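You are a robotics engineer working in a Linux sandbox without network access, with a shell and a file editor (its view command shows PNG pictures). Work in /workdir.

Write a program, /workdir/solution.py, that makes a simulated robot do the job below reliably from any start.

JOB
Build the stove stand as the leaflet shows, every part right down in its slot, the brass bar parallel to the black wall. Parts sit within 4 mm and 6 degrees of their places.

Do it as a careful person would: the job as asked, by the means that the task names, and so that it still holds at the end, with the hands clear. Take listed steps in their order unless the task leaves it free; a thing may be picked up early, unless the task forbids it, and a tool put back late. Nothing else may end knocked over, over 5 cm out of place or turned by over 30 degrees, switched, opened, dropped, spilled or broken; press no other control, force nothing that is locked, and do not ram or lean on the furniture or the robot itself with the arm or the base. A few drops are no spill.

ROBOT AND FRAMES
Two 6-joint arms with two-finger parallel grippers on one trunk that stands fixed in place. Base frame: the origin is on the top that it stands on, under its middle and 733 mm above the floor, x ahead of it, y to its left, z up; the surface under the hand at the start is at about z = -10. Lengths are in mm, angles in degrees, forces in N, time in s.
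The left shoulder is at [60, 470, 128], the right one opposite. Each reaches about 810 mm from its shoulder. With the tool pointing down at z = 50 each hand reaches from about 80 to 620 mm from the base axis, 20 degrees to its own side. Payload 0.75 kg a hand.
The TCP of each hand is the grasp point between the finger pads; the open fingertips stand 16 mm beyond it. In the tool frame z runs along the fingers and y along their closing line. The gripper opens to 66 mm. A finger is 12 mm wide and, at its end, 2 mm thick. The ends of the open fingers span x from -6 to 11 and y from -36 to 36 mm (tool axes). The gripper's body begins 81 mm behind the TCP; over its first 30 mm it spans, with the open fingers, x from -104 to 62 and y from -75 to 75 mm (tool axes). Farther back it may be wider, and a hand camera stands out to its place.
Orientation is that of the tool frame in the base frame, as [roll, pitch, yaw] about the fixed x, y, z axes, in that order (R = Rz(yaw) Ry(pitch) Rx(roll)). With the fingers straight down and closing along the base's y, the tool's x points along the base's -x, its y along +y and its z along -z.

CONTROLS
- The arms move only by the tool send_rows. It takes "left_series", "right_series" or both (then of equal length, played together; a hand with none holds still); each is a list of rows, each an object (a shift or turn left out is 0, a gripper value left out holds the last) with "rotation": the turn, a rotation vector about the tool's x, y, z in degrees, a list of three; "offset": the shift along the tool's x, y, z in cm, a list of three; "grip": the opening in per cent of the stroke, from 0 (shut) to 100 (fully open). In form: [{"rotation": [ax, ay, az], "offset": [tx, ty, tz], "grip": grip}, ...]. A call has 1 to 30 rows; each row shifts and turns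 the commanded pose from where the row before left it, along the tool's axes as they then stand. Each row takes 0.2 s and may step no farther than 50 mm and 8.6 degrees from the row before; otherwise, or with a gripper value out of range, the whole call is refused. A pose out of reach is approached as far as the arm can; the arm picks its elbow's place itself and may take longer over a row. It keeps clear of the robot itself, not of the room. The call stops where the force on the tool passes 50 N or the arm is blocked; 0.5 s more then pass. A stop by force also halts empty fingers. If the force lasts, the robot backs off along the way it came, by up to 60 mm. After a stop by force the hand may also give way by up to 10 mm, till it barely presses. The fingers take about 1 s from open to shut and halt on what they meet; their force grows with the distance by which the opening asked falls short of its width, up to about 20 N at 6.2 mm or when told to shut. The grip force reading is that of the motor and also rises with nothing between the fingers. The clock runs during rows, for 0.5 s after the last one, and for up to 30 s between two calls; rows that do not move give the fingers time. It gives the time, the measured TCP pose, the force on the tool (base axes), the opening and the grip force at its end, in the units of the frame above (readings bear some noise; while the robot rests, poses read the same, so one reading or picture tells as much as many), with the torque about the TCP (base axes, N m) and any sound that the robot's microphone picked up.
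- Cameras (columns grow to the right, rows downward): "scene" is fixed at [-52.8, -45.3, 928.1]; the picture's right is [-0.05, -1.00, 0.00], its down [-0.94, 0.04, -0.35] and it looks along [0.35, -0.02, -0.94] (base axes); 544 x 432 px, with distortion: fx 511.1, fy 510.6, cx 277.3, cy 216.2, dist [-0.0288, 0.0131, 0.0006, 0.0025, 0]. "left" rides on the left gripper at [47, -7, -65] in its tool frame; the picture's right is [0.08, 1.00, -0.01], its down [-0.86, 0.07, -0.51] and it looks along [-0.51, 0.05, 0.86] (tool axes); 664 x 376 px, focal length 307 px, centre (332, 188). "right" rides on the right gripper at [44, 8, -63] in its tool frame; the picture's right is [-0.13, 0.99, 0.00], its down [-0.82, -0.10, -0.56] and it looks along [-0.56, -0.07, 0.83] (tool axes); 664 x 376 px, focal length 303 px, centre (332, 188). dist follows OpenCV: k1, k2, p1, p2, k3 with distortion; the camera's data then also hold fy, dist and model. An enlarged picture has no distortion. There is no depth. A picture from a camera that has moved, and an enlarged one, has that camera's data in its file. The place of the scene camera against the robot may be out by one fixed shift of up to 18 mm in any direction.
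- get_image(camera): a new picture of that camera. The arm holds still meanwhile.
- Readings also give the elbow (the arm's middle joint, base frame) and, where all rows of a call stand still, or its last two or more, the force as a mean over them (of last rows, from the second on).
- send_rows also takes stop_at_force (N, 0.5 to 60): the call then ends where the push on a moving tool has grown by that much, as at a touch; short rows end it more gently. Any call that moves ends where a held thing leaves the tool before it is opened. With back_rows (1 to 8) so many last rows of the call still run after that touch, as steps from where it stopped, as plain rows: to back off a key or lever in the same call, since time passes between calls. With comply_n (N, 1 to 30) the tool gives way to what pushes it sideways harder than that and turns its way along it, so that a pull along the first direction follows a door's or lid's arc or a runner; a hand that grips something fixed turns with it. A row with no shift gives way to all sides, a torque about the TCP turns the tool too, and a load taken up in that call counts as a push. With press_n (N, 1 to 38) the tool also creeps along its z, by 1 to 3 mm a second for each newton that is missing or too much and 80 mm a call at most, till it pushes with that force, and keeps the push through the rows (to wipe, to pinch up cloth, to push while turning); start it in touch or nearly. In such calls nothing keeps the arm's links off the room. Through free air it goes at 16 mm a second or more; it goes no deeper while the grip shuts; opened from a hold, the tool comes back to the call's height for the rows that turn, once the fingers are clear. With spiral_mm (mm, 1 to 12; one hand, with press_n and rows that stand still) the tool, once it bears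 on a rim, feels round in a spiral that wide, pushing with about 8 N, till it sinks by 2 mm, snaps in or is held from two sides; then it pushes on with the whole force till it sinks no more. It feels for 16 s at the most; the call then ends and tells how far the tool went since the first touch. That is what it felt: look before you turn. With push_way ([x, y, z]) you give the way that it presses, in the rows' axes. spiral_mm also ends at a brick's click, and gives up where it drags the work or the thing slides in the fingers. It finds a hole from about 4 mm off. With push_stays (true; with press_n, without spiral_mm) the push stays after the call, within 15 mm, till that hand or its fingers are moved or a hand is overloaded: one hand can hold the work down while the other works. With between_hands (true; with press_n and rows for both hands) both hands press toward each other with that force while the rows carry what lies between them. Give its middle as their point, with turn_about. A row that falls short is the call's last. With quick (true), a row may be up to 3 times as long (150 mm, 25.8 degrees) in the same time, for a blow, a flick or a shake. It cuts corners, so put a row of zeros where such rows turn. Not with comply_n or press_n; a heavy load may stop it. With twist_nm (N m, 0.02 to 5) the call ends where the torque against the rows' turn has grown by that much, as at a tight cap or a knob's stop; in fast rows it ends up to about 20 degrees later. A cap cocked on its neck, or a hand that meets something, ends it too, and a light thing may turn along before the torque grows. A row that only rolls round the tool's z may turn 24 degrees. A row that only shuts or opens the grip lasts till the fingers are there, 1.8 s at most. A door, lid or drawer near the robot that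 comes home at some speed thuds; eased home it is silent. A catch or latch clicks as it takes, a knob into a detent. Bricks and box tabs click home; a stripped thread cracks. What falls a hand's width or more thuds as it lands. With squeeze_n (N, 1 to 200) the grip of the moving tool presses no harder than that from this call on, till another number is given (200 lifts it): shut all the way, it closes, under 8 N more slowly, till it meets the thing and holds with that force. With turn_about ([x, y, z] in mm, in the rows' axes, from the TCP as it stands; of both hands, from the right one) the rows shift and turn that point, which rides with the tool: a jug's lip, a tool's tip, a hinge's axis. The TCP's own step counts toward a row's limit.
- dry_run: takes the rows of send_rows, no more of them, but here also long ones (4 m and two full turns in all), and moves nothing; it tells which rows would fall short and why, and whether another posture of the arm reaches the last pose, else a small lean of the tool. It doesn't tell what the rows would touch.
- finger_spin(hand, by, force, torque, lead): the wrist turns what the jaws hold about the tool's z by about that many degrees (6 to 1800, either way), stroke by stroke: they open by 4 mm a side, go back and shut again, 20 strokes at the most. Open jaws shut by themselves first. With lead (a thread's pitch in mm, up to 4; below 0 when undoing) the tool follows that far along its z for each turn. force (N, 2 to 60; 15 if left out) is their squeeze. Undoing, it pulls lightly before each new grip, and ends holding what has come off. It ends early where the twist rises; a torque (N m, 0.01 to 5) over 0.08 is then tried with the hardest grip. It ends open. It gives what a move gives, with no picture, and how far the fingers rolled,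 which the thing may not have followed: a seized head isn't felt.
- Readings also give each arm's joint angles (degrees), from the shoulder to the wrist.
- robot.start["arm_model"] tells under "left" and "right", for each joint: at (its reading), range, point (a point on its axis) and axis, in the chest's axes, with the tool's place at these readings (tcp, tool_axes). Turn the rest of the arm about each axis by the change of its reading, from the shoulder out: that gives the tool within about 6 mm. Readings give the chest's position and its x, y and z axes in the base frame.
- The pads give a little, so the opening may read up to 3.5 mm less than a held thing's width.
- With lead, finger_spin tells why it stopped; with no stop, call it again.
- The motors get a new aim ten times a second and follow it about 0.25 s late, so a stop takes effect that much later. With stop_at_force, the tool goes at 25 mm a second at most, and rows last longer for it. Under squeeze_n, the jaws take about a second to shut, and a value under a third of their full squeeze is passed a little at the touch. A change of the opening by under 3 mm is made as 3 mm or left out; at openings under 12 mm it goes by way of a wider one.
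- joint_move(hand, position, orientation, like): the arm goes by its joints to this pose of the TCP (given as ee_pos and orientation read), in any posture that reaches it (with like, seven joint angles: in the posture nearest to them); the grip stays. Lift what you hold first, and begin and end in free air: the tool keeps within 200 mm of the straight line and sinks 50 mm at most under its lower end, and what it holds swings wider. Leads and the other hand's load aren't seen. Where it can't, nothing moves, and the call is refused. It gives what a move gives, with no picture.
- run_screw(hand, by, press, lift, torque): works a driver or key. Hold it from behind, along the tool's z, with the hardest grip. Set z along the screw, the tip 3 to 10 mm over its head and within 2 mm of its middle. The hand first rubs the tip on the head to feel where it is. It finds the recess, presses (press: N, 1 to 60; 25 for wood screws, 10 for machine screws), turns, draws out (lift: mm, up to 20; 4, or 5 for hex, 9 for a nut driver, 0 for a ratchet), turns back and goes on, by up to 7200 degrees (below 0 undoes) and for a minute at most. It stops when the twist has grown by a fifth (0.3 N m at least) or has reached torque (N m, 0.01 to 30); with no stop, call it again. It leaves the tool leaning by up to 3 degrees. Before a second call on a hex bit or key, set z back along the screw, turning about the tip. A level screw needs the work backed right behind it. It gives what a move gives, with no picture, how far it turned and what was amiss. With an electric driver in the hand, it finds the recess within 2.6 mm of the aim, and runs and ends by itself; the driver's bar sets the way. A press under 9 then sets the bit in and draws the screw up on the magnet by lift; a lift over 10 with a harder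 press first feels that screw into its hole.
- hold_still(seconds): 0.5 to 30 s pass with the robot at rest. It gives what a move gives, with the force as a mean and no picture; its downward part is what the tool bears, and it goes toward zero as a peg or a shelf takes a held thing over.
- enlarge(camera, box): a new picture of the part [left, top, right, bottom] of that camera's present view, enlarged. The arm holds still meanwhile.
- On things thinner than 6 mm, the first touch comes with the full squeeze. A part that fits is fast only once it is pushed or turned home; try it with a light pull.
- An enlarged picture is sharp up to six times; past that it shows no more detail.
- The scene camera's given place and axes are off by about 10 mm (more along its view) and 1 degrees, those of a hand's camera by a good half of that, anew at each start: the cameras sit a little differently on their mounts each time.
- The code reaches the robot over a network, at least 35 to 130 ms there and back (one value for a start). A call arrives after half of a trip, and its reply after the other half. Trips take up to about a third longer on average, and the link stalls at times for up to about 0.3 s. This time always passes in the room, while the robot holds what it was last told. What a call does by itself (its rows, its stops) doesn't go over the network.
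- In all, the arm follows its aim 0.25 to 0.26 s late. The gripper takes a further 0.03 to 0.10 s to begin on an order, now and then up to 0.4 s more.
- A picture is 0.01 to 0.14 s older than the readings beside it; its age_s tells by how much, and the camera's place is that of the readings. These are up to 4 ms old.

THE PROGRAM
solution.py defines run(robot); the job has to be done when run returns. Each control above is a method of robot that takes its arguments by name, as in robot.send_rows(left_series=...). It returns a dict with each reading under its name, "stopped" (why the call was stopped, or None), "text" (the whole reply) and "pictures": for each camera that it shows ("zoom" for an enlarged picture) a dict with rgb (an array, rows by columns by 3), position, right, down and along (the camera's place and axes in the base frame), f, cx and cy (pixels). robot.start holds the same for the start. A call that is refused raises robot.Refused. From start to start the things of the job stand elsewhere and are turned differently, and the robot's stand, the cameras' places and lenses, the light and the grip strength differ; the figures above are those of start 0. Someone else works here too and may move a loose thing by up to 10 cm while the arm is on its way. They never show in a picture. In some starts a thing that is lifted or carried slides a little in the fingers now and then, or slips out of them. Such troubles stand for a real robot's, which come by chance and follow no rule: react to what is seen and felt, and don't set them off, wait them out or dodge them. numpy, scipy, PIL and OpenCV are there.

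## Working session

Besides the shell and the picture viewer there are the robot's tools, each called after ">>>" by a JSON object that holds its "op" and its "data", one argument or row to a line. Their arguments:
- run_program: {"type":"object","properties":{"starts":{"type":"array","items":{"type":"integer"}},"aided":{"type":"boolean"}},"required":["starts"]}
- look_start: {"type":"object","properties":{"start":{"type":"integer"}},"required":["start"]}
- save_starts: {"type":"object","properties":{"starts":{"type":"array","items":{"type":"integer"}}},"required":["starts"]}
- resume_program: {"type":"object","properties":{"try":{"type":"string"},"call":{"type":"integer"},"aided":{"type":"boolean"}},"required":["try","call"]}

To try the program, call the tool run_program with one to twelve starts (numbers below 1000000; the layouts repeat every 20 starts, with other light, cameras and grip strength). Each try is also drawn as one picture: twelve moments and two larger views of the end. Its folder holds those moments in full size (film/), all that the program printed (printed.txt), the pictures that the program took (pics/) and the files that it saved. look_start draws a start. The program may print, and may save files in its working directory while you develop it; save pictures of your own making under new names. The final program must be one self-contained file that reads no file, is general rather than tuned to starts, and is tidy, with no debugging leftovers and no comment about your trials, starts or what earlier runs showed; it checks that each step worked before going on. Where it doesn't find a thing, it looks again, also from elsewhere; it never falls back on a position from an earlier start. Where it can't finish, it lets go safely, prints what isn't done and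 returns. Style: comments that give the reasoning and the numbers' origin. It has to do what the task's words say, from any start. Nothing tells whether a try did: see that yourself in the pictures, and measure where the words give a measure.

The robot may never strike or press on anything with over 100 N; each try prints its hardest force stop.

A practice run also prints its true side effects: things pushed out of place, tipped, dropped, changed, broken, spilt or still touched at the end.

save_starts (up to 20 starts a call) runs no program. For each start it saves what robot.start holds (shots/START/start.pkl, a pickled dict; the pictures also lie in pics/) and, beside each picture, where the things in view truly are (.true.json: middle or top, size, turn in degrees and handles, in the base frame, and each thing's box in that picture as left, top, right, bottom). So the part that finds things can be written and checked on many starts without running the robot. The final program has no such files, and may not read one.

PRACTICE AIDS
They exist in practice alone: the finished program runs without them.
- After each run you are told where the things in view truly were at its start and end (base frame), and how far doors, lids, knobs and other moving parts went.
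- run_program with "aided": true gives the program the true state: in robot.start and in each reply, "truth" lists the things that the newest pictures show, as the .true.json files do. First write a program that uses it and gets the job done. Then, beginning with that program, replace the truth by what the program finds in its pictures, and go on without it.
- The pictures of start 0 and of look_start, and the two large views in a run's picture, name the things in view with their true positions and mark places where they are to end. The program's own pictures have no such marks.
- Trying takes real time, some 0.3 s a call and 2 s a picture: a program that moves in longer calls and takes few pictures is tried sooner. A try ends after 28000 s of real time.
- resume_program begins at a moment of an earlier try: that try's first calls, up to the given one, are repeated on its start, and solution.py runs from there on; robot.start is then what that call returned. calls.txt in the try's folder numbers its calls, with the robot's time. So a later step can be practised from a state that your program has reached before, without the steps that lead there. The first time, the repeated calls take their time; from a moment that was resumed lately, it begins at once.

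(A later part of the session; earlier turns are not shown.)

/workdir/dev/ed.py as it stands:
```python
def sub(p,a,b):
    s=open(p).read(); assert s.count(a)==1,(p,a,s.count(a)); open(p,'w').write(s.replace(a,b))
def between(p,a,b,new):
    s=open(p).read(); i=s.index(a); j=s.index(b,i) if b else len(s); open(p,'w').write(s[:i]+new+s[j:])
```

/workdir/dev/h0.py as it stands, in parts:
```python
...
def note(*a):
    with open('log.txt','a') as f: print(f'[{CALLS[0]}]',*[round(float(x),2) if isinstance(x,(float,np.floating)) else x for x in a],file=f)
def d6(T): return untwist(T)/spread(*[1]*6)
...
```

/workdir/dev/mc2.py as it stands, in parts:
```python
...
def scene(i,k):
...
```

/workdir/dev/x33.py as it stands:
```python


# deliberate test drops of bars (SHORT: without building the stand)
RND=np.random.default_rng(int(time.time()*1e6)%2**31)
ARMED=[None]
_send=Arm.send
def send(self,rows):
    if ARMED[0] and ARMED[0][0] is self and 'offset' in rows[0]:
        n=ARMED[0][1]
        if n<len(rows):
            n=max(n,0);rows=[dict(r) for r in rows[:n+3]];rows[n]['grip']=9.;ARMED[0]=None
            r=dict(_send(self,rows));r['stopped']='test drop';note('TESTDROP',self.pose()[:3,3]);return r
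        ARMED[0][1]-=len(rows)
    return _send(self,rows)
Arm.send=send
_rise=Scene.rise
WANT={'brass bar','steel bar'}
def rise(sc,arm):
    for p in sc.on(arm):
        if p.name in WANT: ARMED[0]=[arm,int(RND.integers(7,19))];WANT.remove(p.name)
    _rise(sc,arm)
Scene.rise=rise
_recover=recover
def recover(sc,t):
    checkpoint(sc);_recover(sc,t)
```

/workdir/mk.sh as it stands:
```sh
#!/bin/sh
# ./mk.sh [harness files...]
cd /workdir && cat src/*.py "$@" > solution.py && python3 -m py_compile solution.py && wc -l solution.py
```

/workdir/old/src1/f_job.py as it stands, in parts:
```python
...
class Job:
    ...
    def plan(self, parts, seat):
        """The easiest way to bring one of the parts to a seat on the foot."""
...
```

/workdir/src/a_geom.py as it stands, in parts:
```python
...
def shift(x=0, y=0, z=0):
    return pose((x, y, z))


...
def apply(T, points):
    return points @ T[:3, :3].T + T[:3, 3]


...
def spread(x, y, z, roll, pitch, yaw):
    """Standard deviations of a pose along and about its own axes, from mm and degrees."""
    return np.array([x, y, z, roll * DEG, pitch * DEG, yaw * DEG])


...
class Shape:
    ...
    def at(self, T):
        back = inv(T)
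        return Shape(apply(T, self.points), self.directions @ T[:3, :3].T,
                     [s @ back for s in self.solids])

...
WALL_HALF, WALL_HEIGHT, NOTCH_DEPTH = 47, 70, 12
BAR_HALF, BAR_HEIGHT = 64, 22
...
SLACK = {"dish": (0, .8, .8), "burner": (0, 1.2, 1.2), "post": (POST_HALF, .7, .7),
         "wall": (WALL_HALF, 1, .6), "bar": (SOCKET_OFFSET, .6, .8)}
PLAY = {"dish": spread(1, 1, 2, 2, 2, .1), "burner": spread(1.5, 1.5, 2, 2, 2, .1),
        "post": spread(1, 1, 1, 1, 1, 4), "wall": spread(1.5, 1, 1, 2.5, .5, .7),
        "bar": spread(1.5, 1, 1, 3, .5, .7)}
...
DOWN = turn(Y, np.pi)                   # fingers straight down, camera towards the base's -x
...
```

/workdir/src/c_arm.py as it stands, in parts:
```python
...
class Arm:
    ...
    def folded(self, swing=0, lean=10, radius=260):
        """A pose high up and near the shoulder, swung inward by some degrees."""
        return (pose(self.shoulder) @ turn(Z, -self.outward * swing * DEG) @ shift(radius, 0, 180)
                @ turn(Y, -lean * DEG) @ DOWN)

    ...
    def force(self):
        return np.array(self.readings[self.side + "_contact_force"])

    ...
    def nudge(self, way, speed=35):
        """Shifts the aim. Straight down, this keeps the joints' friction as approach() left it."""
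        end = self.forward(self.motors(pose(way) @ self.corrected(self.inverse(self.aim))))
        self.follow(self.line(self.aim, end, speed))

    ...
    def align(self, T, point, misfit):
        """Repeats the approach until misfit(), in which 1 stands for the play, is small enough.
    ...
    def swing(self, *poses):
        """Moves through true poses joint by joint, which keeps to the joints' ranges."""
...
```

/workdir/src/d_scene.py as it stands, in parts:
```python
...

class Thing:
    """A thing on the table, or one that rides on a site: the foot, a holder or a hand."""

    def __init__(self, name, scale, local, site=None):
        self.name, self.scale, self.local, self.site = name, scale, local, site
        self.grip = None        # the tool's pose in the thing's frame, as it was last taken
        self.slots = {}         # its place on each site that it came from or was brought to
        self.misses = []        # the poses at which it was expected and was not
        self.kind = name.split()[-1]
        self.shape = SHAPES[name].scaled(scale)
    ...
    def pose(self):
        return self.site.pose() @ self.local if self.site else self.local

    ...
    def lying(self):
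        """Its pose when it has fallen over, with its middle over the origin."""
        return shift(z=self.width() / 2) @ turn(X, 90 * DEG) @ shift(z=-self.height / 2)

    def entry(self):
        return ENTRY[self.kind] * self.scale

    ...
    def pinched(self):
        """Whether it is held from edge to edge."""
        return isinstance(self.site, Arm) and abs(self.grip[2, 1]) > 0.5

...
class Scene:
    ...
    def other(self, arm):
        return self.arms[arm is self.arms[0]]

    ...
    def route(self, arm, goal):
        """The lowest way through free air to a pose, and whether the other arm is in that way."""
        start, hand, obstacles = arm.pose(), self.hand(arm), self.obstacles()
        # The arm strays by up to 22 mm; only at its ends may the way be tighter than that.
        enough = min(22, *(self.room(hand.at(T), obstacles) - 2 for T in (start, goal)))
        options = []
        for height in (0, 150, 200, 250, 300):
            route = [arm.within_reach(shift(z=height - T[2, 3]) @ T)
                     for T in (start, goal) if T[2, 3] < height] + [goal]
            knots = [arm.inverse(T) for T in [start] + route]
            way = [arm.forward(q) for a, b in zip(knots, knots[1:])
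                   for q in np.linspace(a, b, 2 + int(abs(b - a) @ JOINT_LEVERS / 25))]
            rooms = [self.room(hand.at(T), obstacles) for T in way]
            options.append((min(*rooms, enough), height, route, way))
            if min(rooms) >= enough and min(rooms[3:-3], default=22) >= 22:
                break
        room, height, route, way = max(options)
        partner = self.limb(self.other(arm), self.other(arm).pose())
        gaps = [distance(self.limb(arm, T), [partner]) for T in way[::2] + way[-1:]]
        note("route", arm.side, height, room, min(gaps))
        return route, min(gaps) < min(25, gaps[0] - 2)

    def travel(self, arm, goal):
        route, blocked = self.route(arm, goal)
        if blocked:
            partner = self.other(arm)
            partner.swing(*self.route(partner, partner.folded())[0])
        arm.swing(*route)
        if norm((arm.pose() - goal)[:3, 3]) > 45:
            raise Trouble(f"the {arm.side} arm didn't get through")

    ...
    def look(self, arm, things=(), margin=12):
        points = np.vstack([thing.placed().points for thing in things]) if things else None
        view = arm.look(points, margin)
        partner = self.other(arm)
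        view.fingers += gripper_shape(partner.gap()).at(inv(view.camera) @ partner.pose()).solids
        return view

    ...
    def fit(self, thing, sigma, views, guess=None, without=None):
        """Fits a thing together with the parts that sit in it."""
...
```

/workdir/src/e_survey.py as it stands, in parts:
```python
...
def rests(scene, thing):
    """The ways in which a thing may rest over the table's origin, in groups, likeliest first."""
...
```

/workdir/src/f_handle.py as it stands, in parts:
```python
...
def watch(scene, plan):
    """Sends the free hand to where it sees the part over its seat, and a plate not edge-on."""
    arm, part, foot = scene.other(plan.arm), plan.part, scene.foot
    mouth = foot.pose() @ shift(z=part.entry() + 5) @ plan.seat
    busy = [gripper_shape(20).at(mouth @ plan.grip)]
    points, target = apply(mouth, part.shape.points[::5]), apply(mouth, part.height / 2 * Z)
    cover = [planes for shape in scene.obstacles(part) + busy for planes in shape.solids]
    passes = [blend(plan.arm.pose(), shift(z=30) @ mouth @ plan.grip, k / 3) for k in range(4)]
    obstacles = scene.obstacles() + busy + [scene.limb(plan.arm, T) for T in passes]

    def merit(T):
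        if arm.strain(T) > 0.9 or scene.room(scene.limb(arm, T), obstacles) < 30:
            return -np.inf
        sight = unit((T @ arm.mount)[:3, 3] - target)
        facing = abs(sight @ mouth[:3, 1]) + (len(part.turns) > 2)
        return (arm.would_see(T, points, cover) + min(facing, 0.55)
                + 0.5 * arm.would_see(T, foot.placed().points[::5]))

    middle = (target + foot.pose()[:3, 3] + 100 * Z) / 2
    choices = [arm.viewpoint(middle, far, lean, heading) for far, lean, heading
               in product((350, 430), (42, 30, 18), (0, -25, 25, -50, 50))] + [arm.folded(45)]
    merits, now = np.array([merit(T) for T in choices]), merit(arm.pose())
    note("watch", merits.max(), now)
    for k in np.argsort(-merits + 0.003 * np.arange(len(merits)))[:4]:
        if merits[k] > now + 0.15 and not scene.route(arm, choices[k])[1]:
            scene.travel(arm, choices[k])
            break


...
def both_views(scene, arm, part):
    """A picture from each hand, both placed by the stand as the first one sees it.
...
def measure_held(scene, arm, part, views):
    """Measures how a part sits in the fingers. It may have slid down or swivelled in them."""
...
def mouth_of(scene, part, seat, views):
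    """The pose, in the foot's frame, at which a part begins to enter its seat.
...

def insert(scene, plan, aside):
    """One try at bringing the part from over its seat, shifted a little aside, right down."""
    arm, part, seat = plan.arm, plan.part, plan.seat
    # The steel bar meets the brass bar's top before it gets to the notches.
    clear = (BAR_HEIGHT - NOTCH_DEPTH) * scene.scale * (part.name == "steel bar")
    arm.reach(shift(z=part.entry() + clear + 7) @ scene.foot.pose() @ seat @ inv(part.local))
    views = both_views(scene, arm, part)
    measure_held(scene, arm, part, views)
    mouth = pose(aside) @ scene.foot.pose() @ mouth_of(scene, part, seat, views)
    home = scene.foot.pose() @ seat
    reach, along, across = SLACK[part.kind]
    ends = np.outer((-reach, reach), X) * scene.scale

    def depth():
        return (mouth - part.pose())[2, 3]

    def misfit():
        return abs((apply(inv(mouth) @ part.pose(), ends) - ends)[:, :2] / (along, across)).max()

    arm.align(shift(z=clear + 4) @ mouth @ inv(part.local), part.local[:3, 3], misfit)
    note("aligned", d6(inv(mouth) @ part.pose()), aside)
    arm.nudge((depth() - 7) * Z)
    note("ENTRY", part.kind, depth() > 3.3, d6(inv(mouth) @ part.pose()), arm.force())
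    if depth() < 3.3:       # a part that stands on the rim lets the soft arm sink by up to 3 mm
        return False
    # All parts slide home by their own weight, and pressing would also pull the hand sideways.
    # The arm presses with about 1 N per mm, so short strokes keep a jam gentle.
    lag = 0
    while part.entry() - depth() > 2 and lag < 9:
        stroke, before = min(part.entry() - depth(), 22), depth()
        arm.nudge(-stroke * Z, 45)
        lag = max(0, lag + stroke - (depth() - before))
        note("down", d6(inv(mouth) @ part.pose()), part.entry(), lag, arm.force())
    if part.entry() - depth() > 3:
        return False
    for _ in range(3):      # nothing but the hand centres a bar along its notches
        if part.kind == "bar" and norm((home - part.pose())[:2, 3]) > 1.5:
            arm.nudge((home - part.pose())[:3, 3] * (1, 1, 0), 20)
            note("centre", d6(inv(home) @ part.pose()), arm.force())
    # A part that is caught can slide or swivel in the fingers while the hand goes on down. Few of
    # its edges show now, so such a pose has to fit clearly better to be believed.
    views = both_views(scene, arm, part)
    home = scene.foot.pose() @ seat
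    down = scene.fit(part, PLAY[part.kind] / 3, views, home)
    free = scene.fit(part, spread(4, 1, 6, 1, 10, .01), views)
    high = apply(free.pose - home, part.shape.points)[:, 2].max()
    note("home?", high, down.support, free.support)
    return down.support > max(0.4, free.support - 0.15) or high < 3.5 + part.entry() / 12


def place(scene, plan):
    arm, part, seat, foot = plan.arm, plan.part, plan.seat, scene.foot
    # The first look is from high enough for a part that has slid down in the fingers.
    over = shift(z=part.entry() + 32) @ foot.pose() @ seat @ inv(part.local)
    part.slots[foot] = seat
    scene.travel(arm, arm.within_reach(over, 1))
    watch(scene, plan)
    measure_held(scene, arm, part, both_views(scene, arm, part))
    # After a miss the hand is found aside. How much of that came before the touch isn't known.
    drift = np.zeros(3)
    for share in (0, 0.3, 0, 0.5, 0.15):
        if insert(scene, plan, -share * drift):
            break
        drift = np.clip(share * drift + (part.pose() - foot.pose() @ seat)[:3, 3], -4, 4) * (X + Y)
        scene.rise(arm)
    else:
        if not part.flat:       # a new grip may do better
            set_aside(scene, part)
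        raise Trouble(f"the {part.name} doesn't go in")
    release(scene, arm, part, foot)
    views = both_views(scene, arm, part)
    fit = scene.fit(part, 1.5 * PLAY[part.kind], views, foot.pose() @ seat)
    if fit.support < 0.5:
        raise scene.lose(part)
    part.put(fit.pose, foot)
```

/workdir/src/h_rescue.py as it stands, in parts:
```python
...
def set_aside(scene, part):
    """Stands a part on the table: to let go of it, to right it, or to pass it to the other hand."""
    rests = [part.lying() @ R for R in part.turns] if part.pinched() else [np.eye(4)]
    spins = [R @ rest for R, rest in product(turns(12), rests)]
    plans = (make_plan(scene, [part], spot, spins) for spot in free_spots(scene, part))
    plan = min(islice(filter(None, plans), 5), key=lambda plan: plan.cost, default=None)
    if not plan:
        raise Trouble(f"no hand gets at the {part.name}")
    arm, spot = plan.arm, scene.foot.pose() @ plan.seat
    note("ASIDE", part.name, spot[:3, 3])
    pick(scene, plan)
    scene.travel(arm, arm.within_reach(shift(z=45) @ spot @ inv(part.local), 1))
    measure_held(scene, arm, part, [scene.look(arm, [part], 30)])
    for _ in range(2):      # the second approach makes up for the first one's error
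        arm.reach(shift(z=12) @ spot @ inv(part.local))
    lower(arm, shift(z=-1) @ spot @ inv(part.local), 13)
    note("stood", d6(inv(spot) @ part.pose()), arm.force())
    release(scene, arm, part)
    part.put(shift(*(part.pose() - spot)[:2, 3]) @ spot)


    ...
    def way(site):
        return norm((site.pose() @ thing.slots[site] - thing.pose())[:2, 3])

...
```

```bash
cd /workdir && diff old/src030/f_handle.py old/src034/f_handle.py; diff old/src030/c_arm.py old/src034/c_arm.py; diff old/src030/b_vision.py old/src034/b_vision.py;  for x in "034_start69 339" "034_start72 393" "035_start68 342" "035_start78 340" "035_start79 357" "037_start151 352"; do set -- $x; echo "== $x"; awk -v c=$2 -F'[][]' '$2>=c-12 && $2<=c+22' runs/$1/log.txt | grep "grip\|down\|home" | cut -c1-110 | awk '/grip/ || /home/ || /-[5678][0-9]\./'; done
```

```text
186c186
<         if height > 2:
---
>         if height > 2 and arm.force()[2] < 20:
218,220c218
<         raise Trouble(f"the fingers missed the {part.name}")
<     if part.site:
<         part.slots[part.site] = part.local
---
>         raise scene.lose(part)
== 034_start69 339
[333] grip wall [ 0.62 -0.03 -0.38  0.38 -1.3   0.45] [0.83, 0.83, 0.83, 0.83, 0.53]
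[336] grip wall [ 0.53  0.01 -0.32  0.29 -0.91  0.39] [0.88, 0.88, 0.88, 0.88, 0.59]
[342] down [  0.65   0.85 -62.74   0.12  -0.66   0.53] 67.84 5.97 [-0.2 -0.7 14.8]
[343] down [  1.04   2.03 -62.88   0.43  -0.86   0.23] 67.84 10.92 [-0.7 -2.5 20.7]
[349] grip wall [ 0.09 -0.04  4.35  0.29 -0.04  0.35] [0.82, 0.82, 0.86, 0.84, 0.6]
[353] down [  0.41  -0.22 -50.95  -0.09  -0.42   0.33] 67.84 0 [0.5 0.3 2.6]
[354] down [  1.17  -0.62 -67.59   0.03  -0.38   0.41] 67.84 0.25 [0.2 1.1 4.3]
[356] home? 0.54 0.77
== 034_start72 393
[387] grip wall [ 2.94 -0.39 -0.24 -0.48 -0.45 -0.09] [0.71, 0.71, 0.68, 0.42, 0.41]
[390] grip wall [ 1.79 -0.01  0.38 -0.67 -0.08 -0.99] [0.7, 0.7, 0.71, 0.51, 0.48]
[396] down [  0.43  -1.25 -59.5   -0.63  -0.53   0.21] 68.74 10.95 [-1.  -1.8 18.5]
[401] grip wall [ 1.73  0.03  9.5  -0.57 -0.46 -0.96] [0.71, 0.71, 0.71, 0.71, 0.71]
[407] down [  0.68   0.13 -67.71  -0.27  -0.26   0.3 ] 68.74 1.04 [-0.2  3.3  2.8]
[409] home? 0.73 0.76
== 035_start68 342
[335] grip wall [ 0.65 -0.08 -1.35  0.07 -0.01 -0.38] [0.87, 0.87, 0.88, 0.55, 0.52]
[338] grip wall [ 0.62 -0.38 -0.46 -0.07 -0.19 -0.06] [0.78, 0.81, 0.8, 0.6, 0.53]
[344] down [  0.24  -1.14 -50.74  -0.12   0.26   0.19] 65.08 0.36 [0.1 1.1 2.3]
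[345] down [ -0.24  -2.39 -61.08  -0.42   0.47   0.33] 65.08 4.34 [-1.2  0.6 11.4]
[346] down [ -0.24  -2.57 -61.05  -0.52   0.47   0.34] 65.08 8.33 [-0.4  0.  15.6]
[347] down [ -0.4   -3.13 -61.09  -0.82   0.57   0.37] 65.08 12.28 [-0.6  0.7 18.5]
[353] grip wall [-0.11 -0.2   3.67  0.03 -0.46 -0.46] [0.82, 0.81, 0.78, 0.81, 0.56]
[357] down [ -0.17  -1.46 -50.26  -0.19  -0.76   0.04] 65.08 0.54 [1.  1.4 2.8]
[358] down [ -0.29  -1.26 -64.47  -0.3   -0.62   0.41] 65.08 1.14 [0.5 1.7 2.5]
[360] home? 0.66 0.76
== 035_start78 340
[328] grip wall [ 1.13 -0.18  0.64 -0.13 -0.05 -0.07] [0.84, 0.91, 0.86, 0.62, 0.49]
[331] grip wall [ 1.21 -0.1   0.24 -0.07 -0.12 -0.2 ] [0.81, 0.86, 0.85, 0.65, 0.56]
[342] down [  0.55  -1.17 -51.94  -0.76   0.09  -0.05] 66.72 0 [0.4 2.  1.6]
[343] down [  1.44  -1.79 -60.52  -0.98  -0.41   0.04] 66.72 6.18 [ 1.6  3.7 12.9]
[344] down [  2.23  -2.04 -60.59  -1.19  -0.91   0.03] 66.72 12.29 [ 1.1  1.9 17.2]
[349] grip wall [ 1.31  0.37  6.27  0.41  0.09 -0.42] [0.86, 0.86, 0.9, 0.83, 0.65]
[357] down [  0.87  -0.68 -51.42  -0.62   0.04  -0.08] 66.72 1.63 [1.  0.9 1.9]
[358] down [  1.4   -1.17 -61.78  -0.73  -0.26  -0.1 ] 66.72 6.56 [2.4 2.6 8.6]
[359] down [  2.79  -1.55 -61.83  -0.85  -0.76  -0.1 ] 66.72 11.43 [ 2.1  4.4 15.1]
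== 035_start79 357
[349] grip wall [ 2.71  0.01  1.01  0.09 -0.25 -0.06] [0.75, 0.74, 0.72, 0.74, 0.42]
[352] grip wall [ 0.46 -0.05  1.19  0.24  0.26  0.74] [0.73, 0.73, 0.77, 0.56, 0.51]
[359] down [  0.66  -0.04 -51.07  -0.13  -0.07   0.12] 73.12 0.41 [1.3 0.6 1.9]
[360] down [  0.39   2.08 -67.23   0.61  -0.29   0.26] 73.12 6.25 [ 0.5  1.2 15.7]
[361] down [  0.42   3.49 -67.13   1.11  -0.35   0.27] 73.12 12.22 [-1.  -1.3 22. ]
[367] grip wall [-0.94 -0.14  6.74  0.23  0.48  0.82] [0.75, 0.75, 0.8, 0.8, 0.58]
[371] down [  1.01  -0.5  -50.69   0.09   0.05   0.2 ] 73.12 0.64 [0.9 1.9 2.3]
[372] down [  1.48  -0.12 -72.44   0.04  -0.11  -0.14] 73.12 0.89 [-0.3  2.   3.7]
[374] home? 0.54 0.55
== 037_start151 352
[346] grip wall [-2.49 -0.31 20.85  0.55 -3.6   0.19] [0.46, 0.44, 0.77, 0.76, 0.77]
[349] grip wall [-2.69 -0.34 20.9   0.54 -3.78  0.26] [0.69, 0.7]
[355] down [  0.2   -3.77 -66.79  -0.61   0.62   0.4 ] 73.54 5.4 [ 1.1  6.2 10.7]
[356] down [ -0.39  -5.74 -66.86  -1.09   0.96   0.66] 73.54 12.09 [-1.3  3.9 14.6]
```

```bash
cd /workdir && for f in runs/0{26,28,30,31,34,35,37}_*/log.txt; do if grep -q "ENTRY.*False" $f; then echo "== $f"; grep "aligned\|ENTRY" $f | grep -B1 -A2 "ENTRY.*False" | cut -c1-120; fi; done | head -90
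```

```text
== runs/026_start81/log.txt
[331] aligned [ 0.76 -2.06  2.74 -0.62  0.15 -0.07] [0. 0. 0.]
[332] ENTRY post False [ 2.03 -2.93 -0.31 -0.72 -0.15 -0.01] [-0.3  0.6 12.8]
[338] aligned [-0.23  0.09  3.66  0.24 -0.06  0.24] [ 0.15  1.12 -0.  ]
[339] ENTRY post True [ 0.67 -0.74 -6.62  0.12 -0.05  0.15] [-0.6 -0.9  1.3]
== runs/026_start85/log.txt
[227] aligned [ 0.26  0.57  2.29  0.2  -0.35  0.24] [0. 0. 0.]
[228] ENTRY post False [ 0.11  0.15 -1.34  0.09 -0.25  0.11] [-0.4  1.9 14.3]
[233] aligned [-0.22  0.08  3.95 -0.15  0.27  0.1 ] [-0.02  0.04 -0.  ]
[234] ENTRY post True [-0.42 -0.02 -6.89 -0.29  0.17  0.1 ] [ 0.3 -1.6  1.8]
== runs/026_start88/log.txt
[244] aligned [0.63 0.42 4.15 0.29 0.08 0.05] [0. 0. 0.]
[245] ENTRY post False [ 0.27  0.34 -1.65  0.28 -0.02 -0.02] [ 1.1 -2.5 14. ]
[250] aligned [-0.27 -0.52  5.21 -0.23 -0.2  -0.09] [-0.09  0.14 -0.  ]
[251] ENTRY post True [-0.07  0.22 -7.79 -0.34 -0.1  -0.01] [-0.5 -0.7  2.3]
== runs/028_start91/log.txt
[108] aligned [-0.91  0.11  1.14  0.35  0.32  0.08] [0. 0. 0.]
[109] ENTRY dish False [-1.23 -0.85 -2.62  0.37  0.61  0.41] [-0.7 -1.8  4.7]
[117] aligned [-0.15 -0.46  0.33 -0.16 -0.21 -0.03] [-0.29  0.35 -0.  ]
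[118] ENTRY dish True [-0.32 -0.2  -3.83 -0.12  0.18  0.37] [-2.5  1.9  5.5]
--
[249] aligned [-0.52 -0.21  3.34 -0.01 -0.16 -0.11] [0. 0. 0.]
[250] ENTRY post False [ 0.88 -0.35 -1.   -0.14 -0.65  0.11] [-0.1 -3.2 12.3]
[255] aligned [ 0.18  0.05  5.17 -0.26  0.07 -0.17] [-0.03  0.3  -0.  ]
[256] ENTRY post False [ 0.54 -0.84 -2.59 -0.47 -0.21  0.14] [ 0.8 -1.5 12.4]
[264] aligned [-0.71 -0.32  3.41 -0.38  0.   -0.07] [-0. -0.  0.]
[265] ENTRY post True [-0.05 -0.38 -5.08 -0.39 -0.09  0.08] [ 0.3 -1.1  2.4]
== runs/028_start94/log.txt
[214] aligned [ 0.24 -0.35  2.49  0.09 -0.32  0.05] [0. 0. 0.]
[215] ENTRY post False [-0.68 -1.61 -1.13 -0.29  0.    0.31] [ 2.5 -4.6 13.3]
[222] aligned [-0.06  0.01  3.76 -0.09 -0.46 -0.  ] [-0.27  0.49 -0.  ]
[223] ENTRY post True [-0.09 -0.3  -6.84  0.01 -0.46  0.2 ] [-0.3 -2.   1.5]
== runs/030_start108/log.txt
[215] aligned [ 0.37 -0.27  3.59 -0.3   0.04 -0.11] [0. 0. 0.]
[216] ENTRY post False [-2.2  -0.88 -1.97 -0.32  0.56  0.11] [ 1.9 -3.5  7.6]
[221] aligned [ 0.56  0.22  4.21 -0.07  0.01 -0.3 ] [-0.05  0.73 -0.  ]
[222] ENTRY post True [ 1.06  0.27 -7.5   0.22 -0.15  0.23] [ 0.2 -1.8  2.4]
== runs/030_start111/log.txt
[198] aligned [ 0.68  0.73  2.54  0.44 -0.02 -0.28] [0. 0. 0.]
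[199] ENTRY post False [ 2.51  1.07 -0.48  0.42 -0.41 -0.15] [ 0.7 -0.3  6.7]
[212] aligned [ 0.42 -0.77  4.57  0.02  0.23  0.05] [-0.57  0.64 -0.  ]
[213] ENTRY post True [ 0.92  0.25 -7.11  0.02  0.04  0.12] [ 1.3 -2.4  1.7]
== runs/030_start113/log.txt
[181] aligned [-0.55  0.49  4.36  0.55  0.54 -0.07] [0. 0. 0.]
[182] ENTRY post False [-1.2   0.51 -1.49  0.76  0.84  0.32] [-1.1  2.2 10.7]
[190] aligned [-0.17  0.34  5.42  0.23  0.04  0.03] [ 0.03  0.38 -0.  ]
[191] ENTRY post True [ 0.43 -0.01 -7.07  0.24  0.14 -0.02] [ 2.  -2.1  2.1]
[227] aligned [-0.37 -0.52  0.65 -0.03  0.07 -0.1 ] [0. 0. 0.]
[228] ENTRY post False [ 0.55 -0.22  0.59 -0.08 -0.53 -0.13] [ 0.9  0.  11.3]
[244] aligned [-0.44 -0.03 -1.23  0.34  0.39 -0.02] [-0.02  0.2  -0.  ]
[245] ENTRY post True [-0.03 -0.11 -7.92  0.33  0.29  0.05] [ 2.3 -3.7  1.7]
== runs/030_start116/log.txt
[199] aligned [-0.79  0.51  3.35 -0.07 -0.12 -0.23] [0. 0. 0.]
[200] ENTRY post False [-3.77 -0.2  -0.33 -0.09  0.49 -0.13] [ 2.1 -1.  12.6]
[210] aligned [-0.11  0.07  3.72  0.01 -0.18 -0.11] [-0.31  1.05 -0.  ]
[211] ENTRY post True [-0.24  0.21 -6.77  0.11 -0.28 -0.04] [ 0.9 -1.   1.4]
[237] aligned [ 0.22 -0.5   2.48 -0.93  0.15 -0.24] [0. 0. 0.]
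[238] ENTRY post False [ 1.6   0.18 -0.54 -1.   -0.26  0.12] [ 0.6 -0.9 12. ]
[244] aligned [ 0.57  0.51  4.32 -0.05  0.16  0.06] [-0.19  0.42 -0.  ]
[245] ENTRY post True [-0.54  0.15 -6.98 -0.16  0.36  0.13] [-0.6 -0.7  1.6]
[273] aligned [ 0.47  0.22  3.96 -0.07 -0.03  0.07] [0. 0. 0.]
[274] ENTRY post False [ 0.88  0.86 -1.65  0.04 -0.13  0.17] [-0.3 -0.1 14.5]
[283] aligned [-0.34  0.16  3.15 -0.22  0.02  0.17] [-0.33  0.22 -0.  ]
[284] ENTRY post True [ 0.18  0.12 -6.86 -0.22 -0.08  0.27] [ 0.9 -0.3  1.5]
== runs/031_start124/log.txt
[241] aligned [ 0.24  0.38  4.17 -0.38 -0.29 -0.24] [0. 0. 0.]
[242] ENTRY post False [ 1.15 -0.03 -1.68 -0.46 -0.69 -0.01] [-0.8 -0.8 14.4]
[252] aligned [-0.74  0.25  3.58  0.21  0.17  0.02] [-0.02  0.33 -0.  ]
[253] ENTRY post True [-0.1  -0.13 -5.93  0.13 -0.03  0.06] [ 0.5 -1.8  2.1]
== runs/034_start61/log.txt
[287] aligned [ 0.06 -0.08  2.72  0.47  0.05  0.16] [0. 0. 0.]
[288] ENTRY post False [ 4.54  0.31  0.53  0.34 -0.96  0.18] [ 2.6 -5.1 12.4]
[297] aligned [-0.28 -0.74  3.2  -0.81  0.09  0.15] [-0.7   1.19 -0.  ]
[298] ENTRY post True [ 0.6   0.37 -4.73 -0.81 -0.1   0.06] [ 1.3 -1.9  2.5]
[325] aligned [ 0.29 -0.44  3.6  -0.4  -0.17  0.13] [0. 0. 0.]
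[326] ENTRY post False [ 2.87  0.41 -0.83 -0.36 -0.87  0.24] [ 2.4 -3.5 14. ]
[333] aligned [-0.27  0.53  5.2  -0.51  0.06 -0.03] [-0.47  0.73 -0.  ]
[334] ENTRY post True [-0.14  0.92 -6.24 -0.53  0.05  0.07] [ 1.  -1.5  2.4]
== runs/035_start68/log.txt
[242] aligned [-0.14 -0.55  3.55 -0.18 -0.02  0.05] [0. 0. 0.]
[243] ENTRY post False [ 1.93 -0.28 -0.28 -0.08 -0.74  0.25] [ 0.5 -5.9 15. ]
[249] aligned [-0.03  0.28  3.32 -0.03  0.05 -0.  ] [ 0.12  0.57 -0.  ]
[250] ENTRY post False [ 1.91  0.45  0.11  0.07 -0.47  0.13] [ 0.8 -5.  14.2]
[257] aligned [ 0.05  0.22  4.17  0.33 -0.07  0.18] [ 0. -0.  0.]
[258] ENTRY post True [ 0.26 -0.09 -6.94  0.22  0.02  0.18] [ 0.2 -1.1  2.3]
== runs/035_start71/log.txt
[293] aligned [ 0.52 -0.57  3.82  0.01 -0.08  0.01] [0. 0. 0.]
[294] ENTRY post False [-0.32 -0.55 -1.87  0.02  0.02 -0.06] [ 0.1 -3.  12.9]
[301] aligned [ 0.03  0.15  4.38  0.15 -0.16  0.03] [ 0.01 -0.15 -0.  ]
[302] ENTRY post True [ 0.02 -0.28 -7.    0.15 -0.16  0.19] [ 0.6 -1.   1.3]
```

```bash
cd /workdir && cat > /tmp/e4.py <<'E'
import sys; sys.path.insert(0,'dev')
from ed import *
between('src/f_handle.py','def insert','def place','''def insert(scene, plan, aside):
    """One try at bringing the part from over its seat, shifted a little aside, right down."""
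    arm, part, seat = plan.arm, plan.part, plan.seat
    # The steel bar meets the brass bar's top before it gets to the notches.
    clear = (BAR_HEIGHT - NOTCH_DEPTH) * scene.scale * (part.name == "steel bar")
    arm.reach(shift(z=part.entry() + clear + 7) @ scene.foot.pose() @ seat @ inv(part.local))
    views = both_views(scene, arm, part)
    measure_held(scene, arm, part, views)
    mouth = pose(aside) @ scene.foot.pose() @ mouth_of(scene, part, seat, views)
    home = scene.foot.pose() @ seat

    def depth():
        return (mouth - part.pose())[2, 3]

    def misfit():
        reach, along, across = SLACK[part.kind]
        ends = np.outer((-reach, reach), X) * scene.scale
        return abs((apply(inv(mouth) @ part.pose(), ends) - ends)[:, :2] / (along, across)).max()

    arm.align(shift(z=clear + 4) @ mouth @ inv(part.local), part.local[:3, 3], misfit)
    note("aligned", d6(inv(mouth) @ part.pose()), aside)
    arm.nudge((depth() - 7) * Z)
    note("ENTRY", part.kind, depth() > 3.3, d6(inv(mouth) @ part.pose()), arm.force())
    # A part that stands on the rim lets the soft arm sink by up to 3 mm. A wall that is caught by
    # one corner swivels about it, which takes the hand farther along than the grooves would let it.
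    if depth() < 3.3 or part.kind == "wall" and abs((inv(mouth) @ part.pose())[0, 3]) > 2.5:
        return False
    # All parts slide home by their own weight, and pressing would also pull the hand sideways.
    # The arm presses with about 1 N per mm, so short strokes keep a jam gentle.
    lag = 0
    while part.entry() - depth() > 2 and lag < 9:
        stroke, before = min(part.entry() - depth(), 22), depth()
        arm.nudge(-stroke * Z, 45)
        lag = max(0, lag + stroke - (depth() - before))
        note("down", d6(inv(mouth) @ part.pose()), part.entry(), lag, arm.force())
    # A part that has slid down in the fingers meanwhile is home before the hand is.
    if part.entry() - depth() > max(3, 0.3 * part.entry()):
        return False
    for _ in range(3):      # nothing but the hand centres a bar along its notches
        if part.kind == "bar" and norm((home - part.pose())[:2, 3]) > 1.5:
            arm.nudge((home - part.pose())[:3, 3] * (1, 1, 0), 20)
            note("centre", d6(inv(home) @ part.pose()), arm.force())
    return looks_home(scene, plan)


''')
sub('src/f_handle.py','def insert(scene','''def looks_home(scene, plan):
    """Whether a part is down in its seat, so that the fingers may open.

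    One that is caught can slide or swivel in them while the hand goes on down. Few of its edges
    show now, so such a pose has to fit clearly better to be believed.
    """
    part, views = plan.part, both_views(scene, plan.arm, plan.part)
    home = scene.foot.pose() @ plan.seat
    down = scene.fit(part, PLAY[part.kind] / 3, views, home)
    free = scene.fit(part, spread(4, 1, 6, 1, 10, .01), views)
    high = apply(free.pose - home, part.shape.points)[:, 2].max()
    note("home?", high, down.support, free.support)
    return down.support > max(0.4, free.support - 0.15) or high < 3.5 + part.entry() / 12


def insert(scene''')
sub('src/f_handle.py','''    # After a miss the hand is found aside. How much of that came before the touch isn't known.
''','''    # After a miss the hand is found aside. How much of that came before the touch isn't known,
    # and with a wall, which swivels, it tells nothing.
''')
sub('src/f_handle.py','if insert(scene, plan, -share * drift):','if insert(scene, plan, -share * drift * (part.kind != "wall")):')
sub('src/h_rescue.py','''    rests = [part.lying() @ R for R in part.turns] if part.pinched() else [np.eye(4)]
''','''    rests = [np.eye(4)]
    if part.flat:       # it may be held in a way in which it can only go down as it hangs
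        hanging = DOWN @ part.local
        low, high = part.shape.at(hanging).bounds
        rests.append(shift(*-(low + high)[:2] / 2, -low[2]) @ hanging)
''')
sub('src/h_rescue.py','''    measure_held(scene, arm, part, [scene.look(arm, [part], 30)])
''','''    if not part.flat:       # a plate is edge-on to the camera of the hand that holds it
        measure_held(scene, arm, part, [scene.look(arm, [part], 30)])
''')
E
python3 /tmp/e4.py; f=$(grep -l "didn't get through" runs/037_*/log.txt); echo $f; grep -B8 -A8 "didn't get through" $f | cut -c1-260; grep -c "didn't get through" runs/0{26,28,30,31,34,35}_*/log.txt | grep -v ":0"
```

```text
runs/037_start143/log.txt
[154] stretch 0.12
[154] seated? post [-146.11 -176.06    0.84] [  0.25  -0.48 -21.8 ]
[154] PLAN post left 0.19 8.0
[155] route left 0 21.43 30
[156] watch 1.96 -inf
[156] route right 300 -24.78 30
[156] route right 300 -24.78 30
[157] REPLY 285.7 None ["right hand out of reach, approached as far as the arm can: row 8 (row 8: the arm would meet the robot's body; short by 13.0 mm and 3.0 degrees)"]
[158] TROUBLE the right arm didn't get through
[166] seated? post [-146.11 -176.06    0.84] [  0.25  -0.48 -21.8 ]
[166] PLAN post left 0.19 8.0
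[167] route left 0 21.43 30
[168] watch 1.96 -inf
[168] route right 300 -9.26 30
[168] route right 300 -9.26 30
[171]     post holder [ 0.15  1.24 -0.45 -0.29  0.07 -0.24] sup 0.91 457
[172]     post [ 0.39 -0.2  -0.76 -0.21 -0.06 -0.49] sup 0.87 201
```

```bash
cd /workdir && for f in runs/0{30,31,34,35,37}_*/log.txt; do awk -v f=${f:5:12} '/ route /{ if ($5<3 && $0!=last) print f, $0, "| prev:", substr(prev,1,50); last=$0} !/ route /{prev=$0}' $f; done | head -70; cat runs/0{30,31,34,35,37}_*/log.txt | grep -c " route "
```

```text
030_start107 [15] route left 300 -4.32 30 | prev: [15]     sight [ 0.69 11.05  6.9   1.74 -3.25  0.6
030_start107 [17] route left 300 -1.48 30 | prev: [17]     sight [-0.27  2.55  3.85  1.69 -2.84  0.7
030_start107 [259] route right 300 2.07 -18.02 | prev: [258] PLAN red wall right 0.05 -0.0
030_start112 [95] route left 300 -11.11 30 | prev: [94] shut [-0.75 -2.16 -0.94  0.26 -0.03  0.08] 0.
031_start124 [44] route right 0 1.47 30 | prev: [44] joints 12 [230.36   1.02  -7.13   4.1   -6.69
031_start125 [42] route right 300 -12.87 30 | prev: [42]     sight [ 1.24 -0.89 -4.75  3.5  -0.62  0.9
031_start125 [44] route right 0 -11.55 30 | prev: [44] joints 12 [179.16  62.35  -2.45  20.33  -3.82
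031_start127 [15] route left 300 -0.72 30 | prev: [15]     sight [ 1.32 -5.04 -1.9   1.02 -3.45  0.9
031_start127 [17] route left 300 0.17 30 | prev: [17]     sight [ 7.24 -5.13 -7.78  1.5  -3.33  0.9
034_start64/ [445] route right 0 0.55 30 | prev: [445] CHECKPOINT 10 791.7
034_start65/ [42] route right 300 -7.35 30 | prev: [42]     sight [ 2.33  1.99 -4.81  3.15 -1.14  0.9
034_start65/ [44] route right 0 -4.71 30 | prev: [44] joints 12 [179.8   61.14  -2.86  20.41  -3.73
034_start69/ [393] route left 250 -9.61 30 | prev: [393] watch 1.93 1.76
034_start69/ [429] route left 300 -13.02 30 | prev: [429] HANDOVER left 0.59 [280.   0. 190.] [20.5   
034_start69/ [445] route right 300 2.87 -4.82 | prev: [445] watch 1.95 0.04
034_start72/ [94] route left 300 -8.36 30 | prev: [93] shut [-0.65  0.21 -1.35  0.37 -0.24  0.06] 1.
035_start66/ [453] route right 0 -4.25 30 | prev: [453] CHECKPOINT 10 799.5
035_start66/ [502] route right 0 -0.33 30 | prev: [502] CHECKPOINT 10 968.3
035_start66/ [544] route right 0 -3.14 30 | prev: [544] CHECKPOINT 10 1123.6
035_start66/ [630] route right 0 -3.98 30 | prev: [625] TROUBLE the brass bar isn't where it should 
037_start143 [156] route right 300 -24.78 30 | prev: [156] watch 1.96 -inf
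037_start143 [168] route right 300 -9.26 30 | prev: [168] watch 1.96 -inf
037_start145 [44] route right 300 -3.14 30 | prev: [44]     sight [ 3.68 -0.26 -3.96  2.95 -0.79  0.6
037_start145 [46] route right 0 -1.66 30 | prev: [46] joints 12 [180.27  61.55  -3.07  20.54  -3.68
5931
```

```bash
cd /workdir && cat > /tmp/e5.py <<'E'
import sys; sys.path.insert(0,'dev')
from ed import *
sub('src/d_scene.py','''class Thing:
''','''# The poses to move through, the least room on the way, and whether the other arm is in it.
Route = namedtuple("Route", "poses room blocked")


class Thing:
''')
sub('src/d_scene.py','"""The lowest way through free air to a pose, and whether the other arm is in that way."""','"""The lowest way through free air to a pose."""')
sub('src/d_scene.py','return route, min(gaps) < min(25, gaps[0] - 2)','return Route(route, room, min(gaps) < min(25, gaps[0] - 2))')
sub('src/d_scene.py','''        route, blocked = self.route(arm, goal)
        if blocked:
            partner = self.other(arm)
            partner.swing(*self.route(partner, partner.folded())[0])
        arm.swing(*route)
''','''        route = self.route(arm, goal)
        if route.blocked:
            partner = self.other(arm)
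            partner.swing(*self.route(partner, partner.folded()).poses)
        arm.swing(*route.poses)
''')
sub('src/f_handle.py','''        if merits[k] > now + 0.15 and not scene.route(arm, choices[k])[1]:
            scene.travel(arm, choices[k])
            break
''','''        if merits[k] > now + 0.15:
            route = scene.route(arm, choices[k])
            if route.room > 0 and not route.blocked:
                scene.travel(arm, choices[k])
                break
''')
sub('src/f_handle.py','np.arange(len(merits)))[:4]:','np.arange(len(merits)))[:8]:')
E
python3 /tmp/e5.py; grep -n "\.route(" src/*.py; ./mk.sh dev/h0.py dev/x33.py
```

```text
src/d_scene.py:161:        route = self.route(arm, goal)
src/d_scene.py:164:            partner.swing(*self.route(partner, partner.folded()).poses)
src/f_handle.py:71:            route = scene.route(arm, choices[k])
2335 solution.py
```

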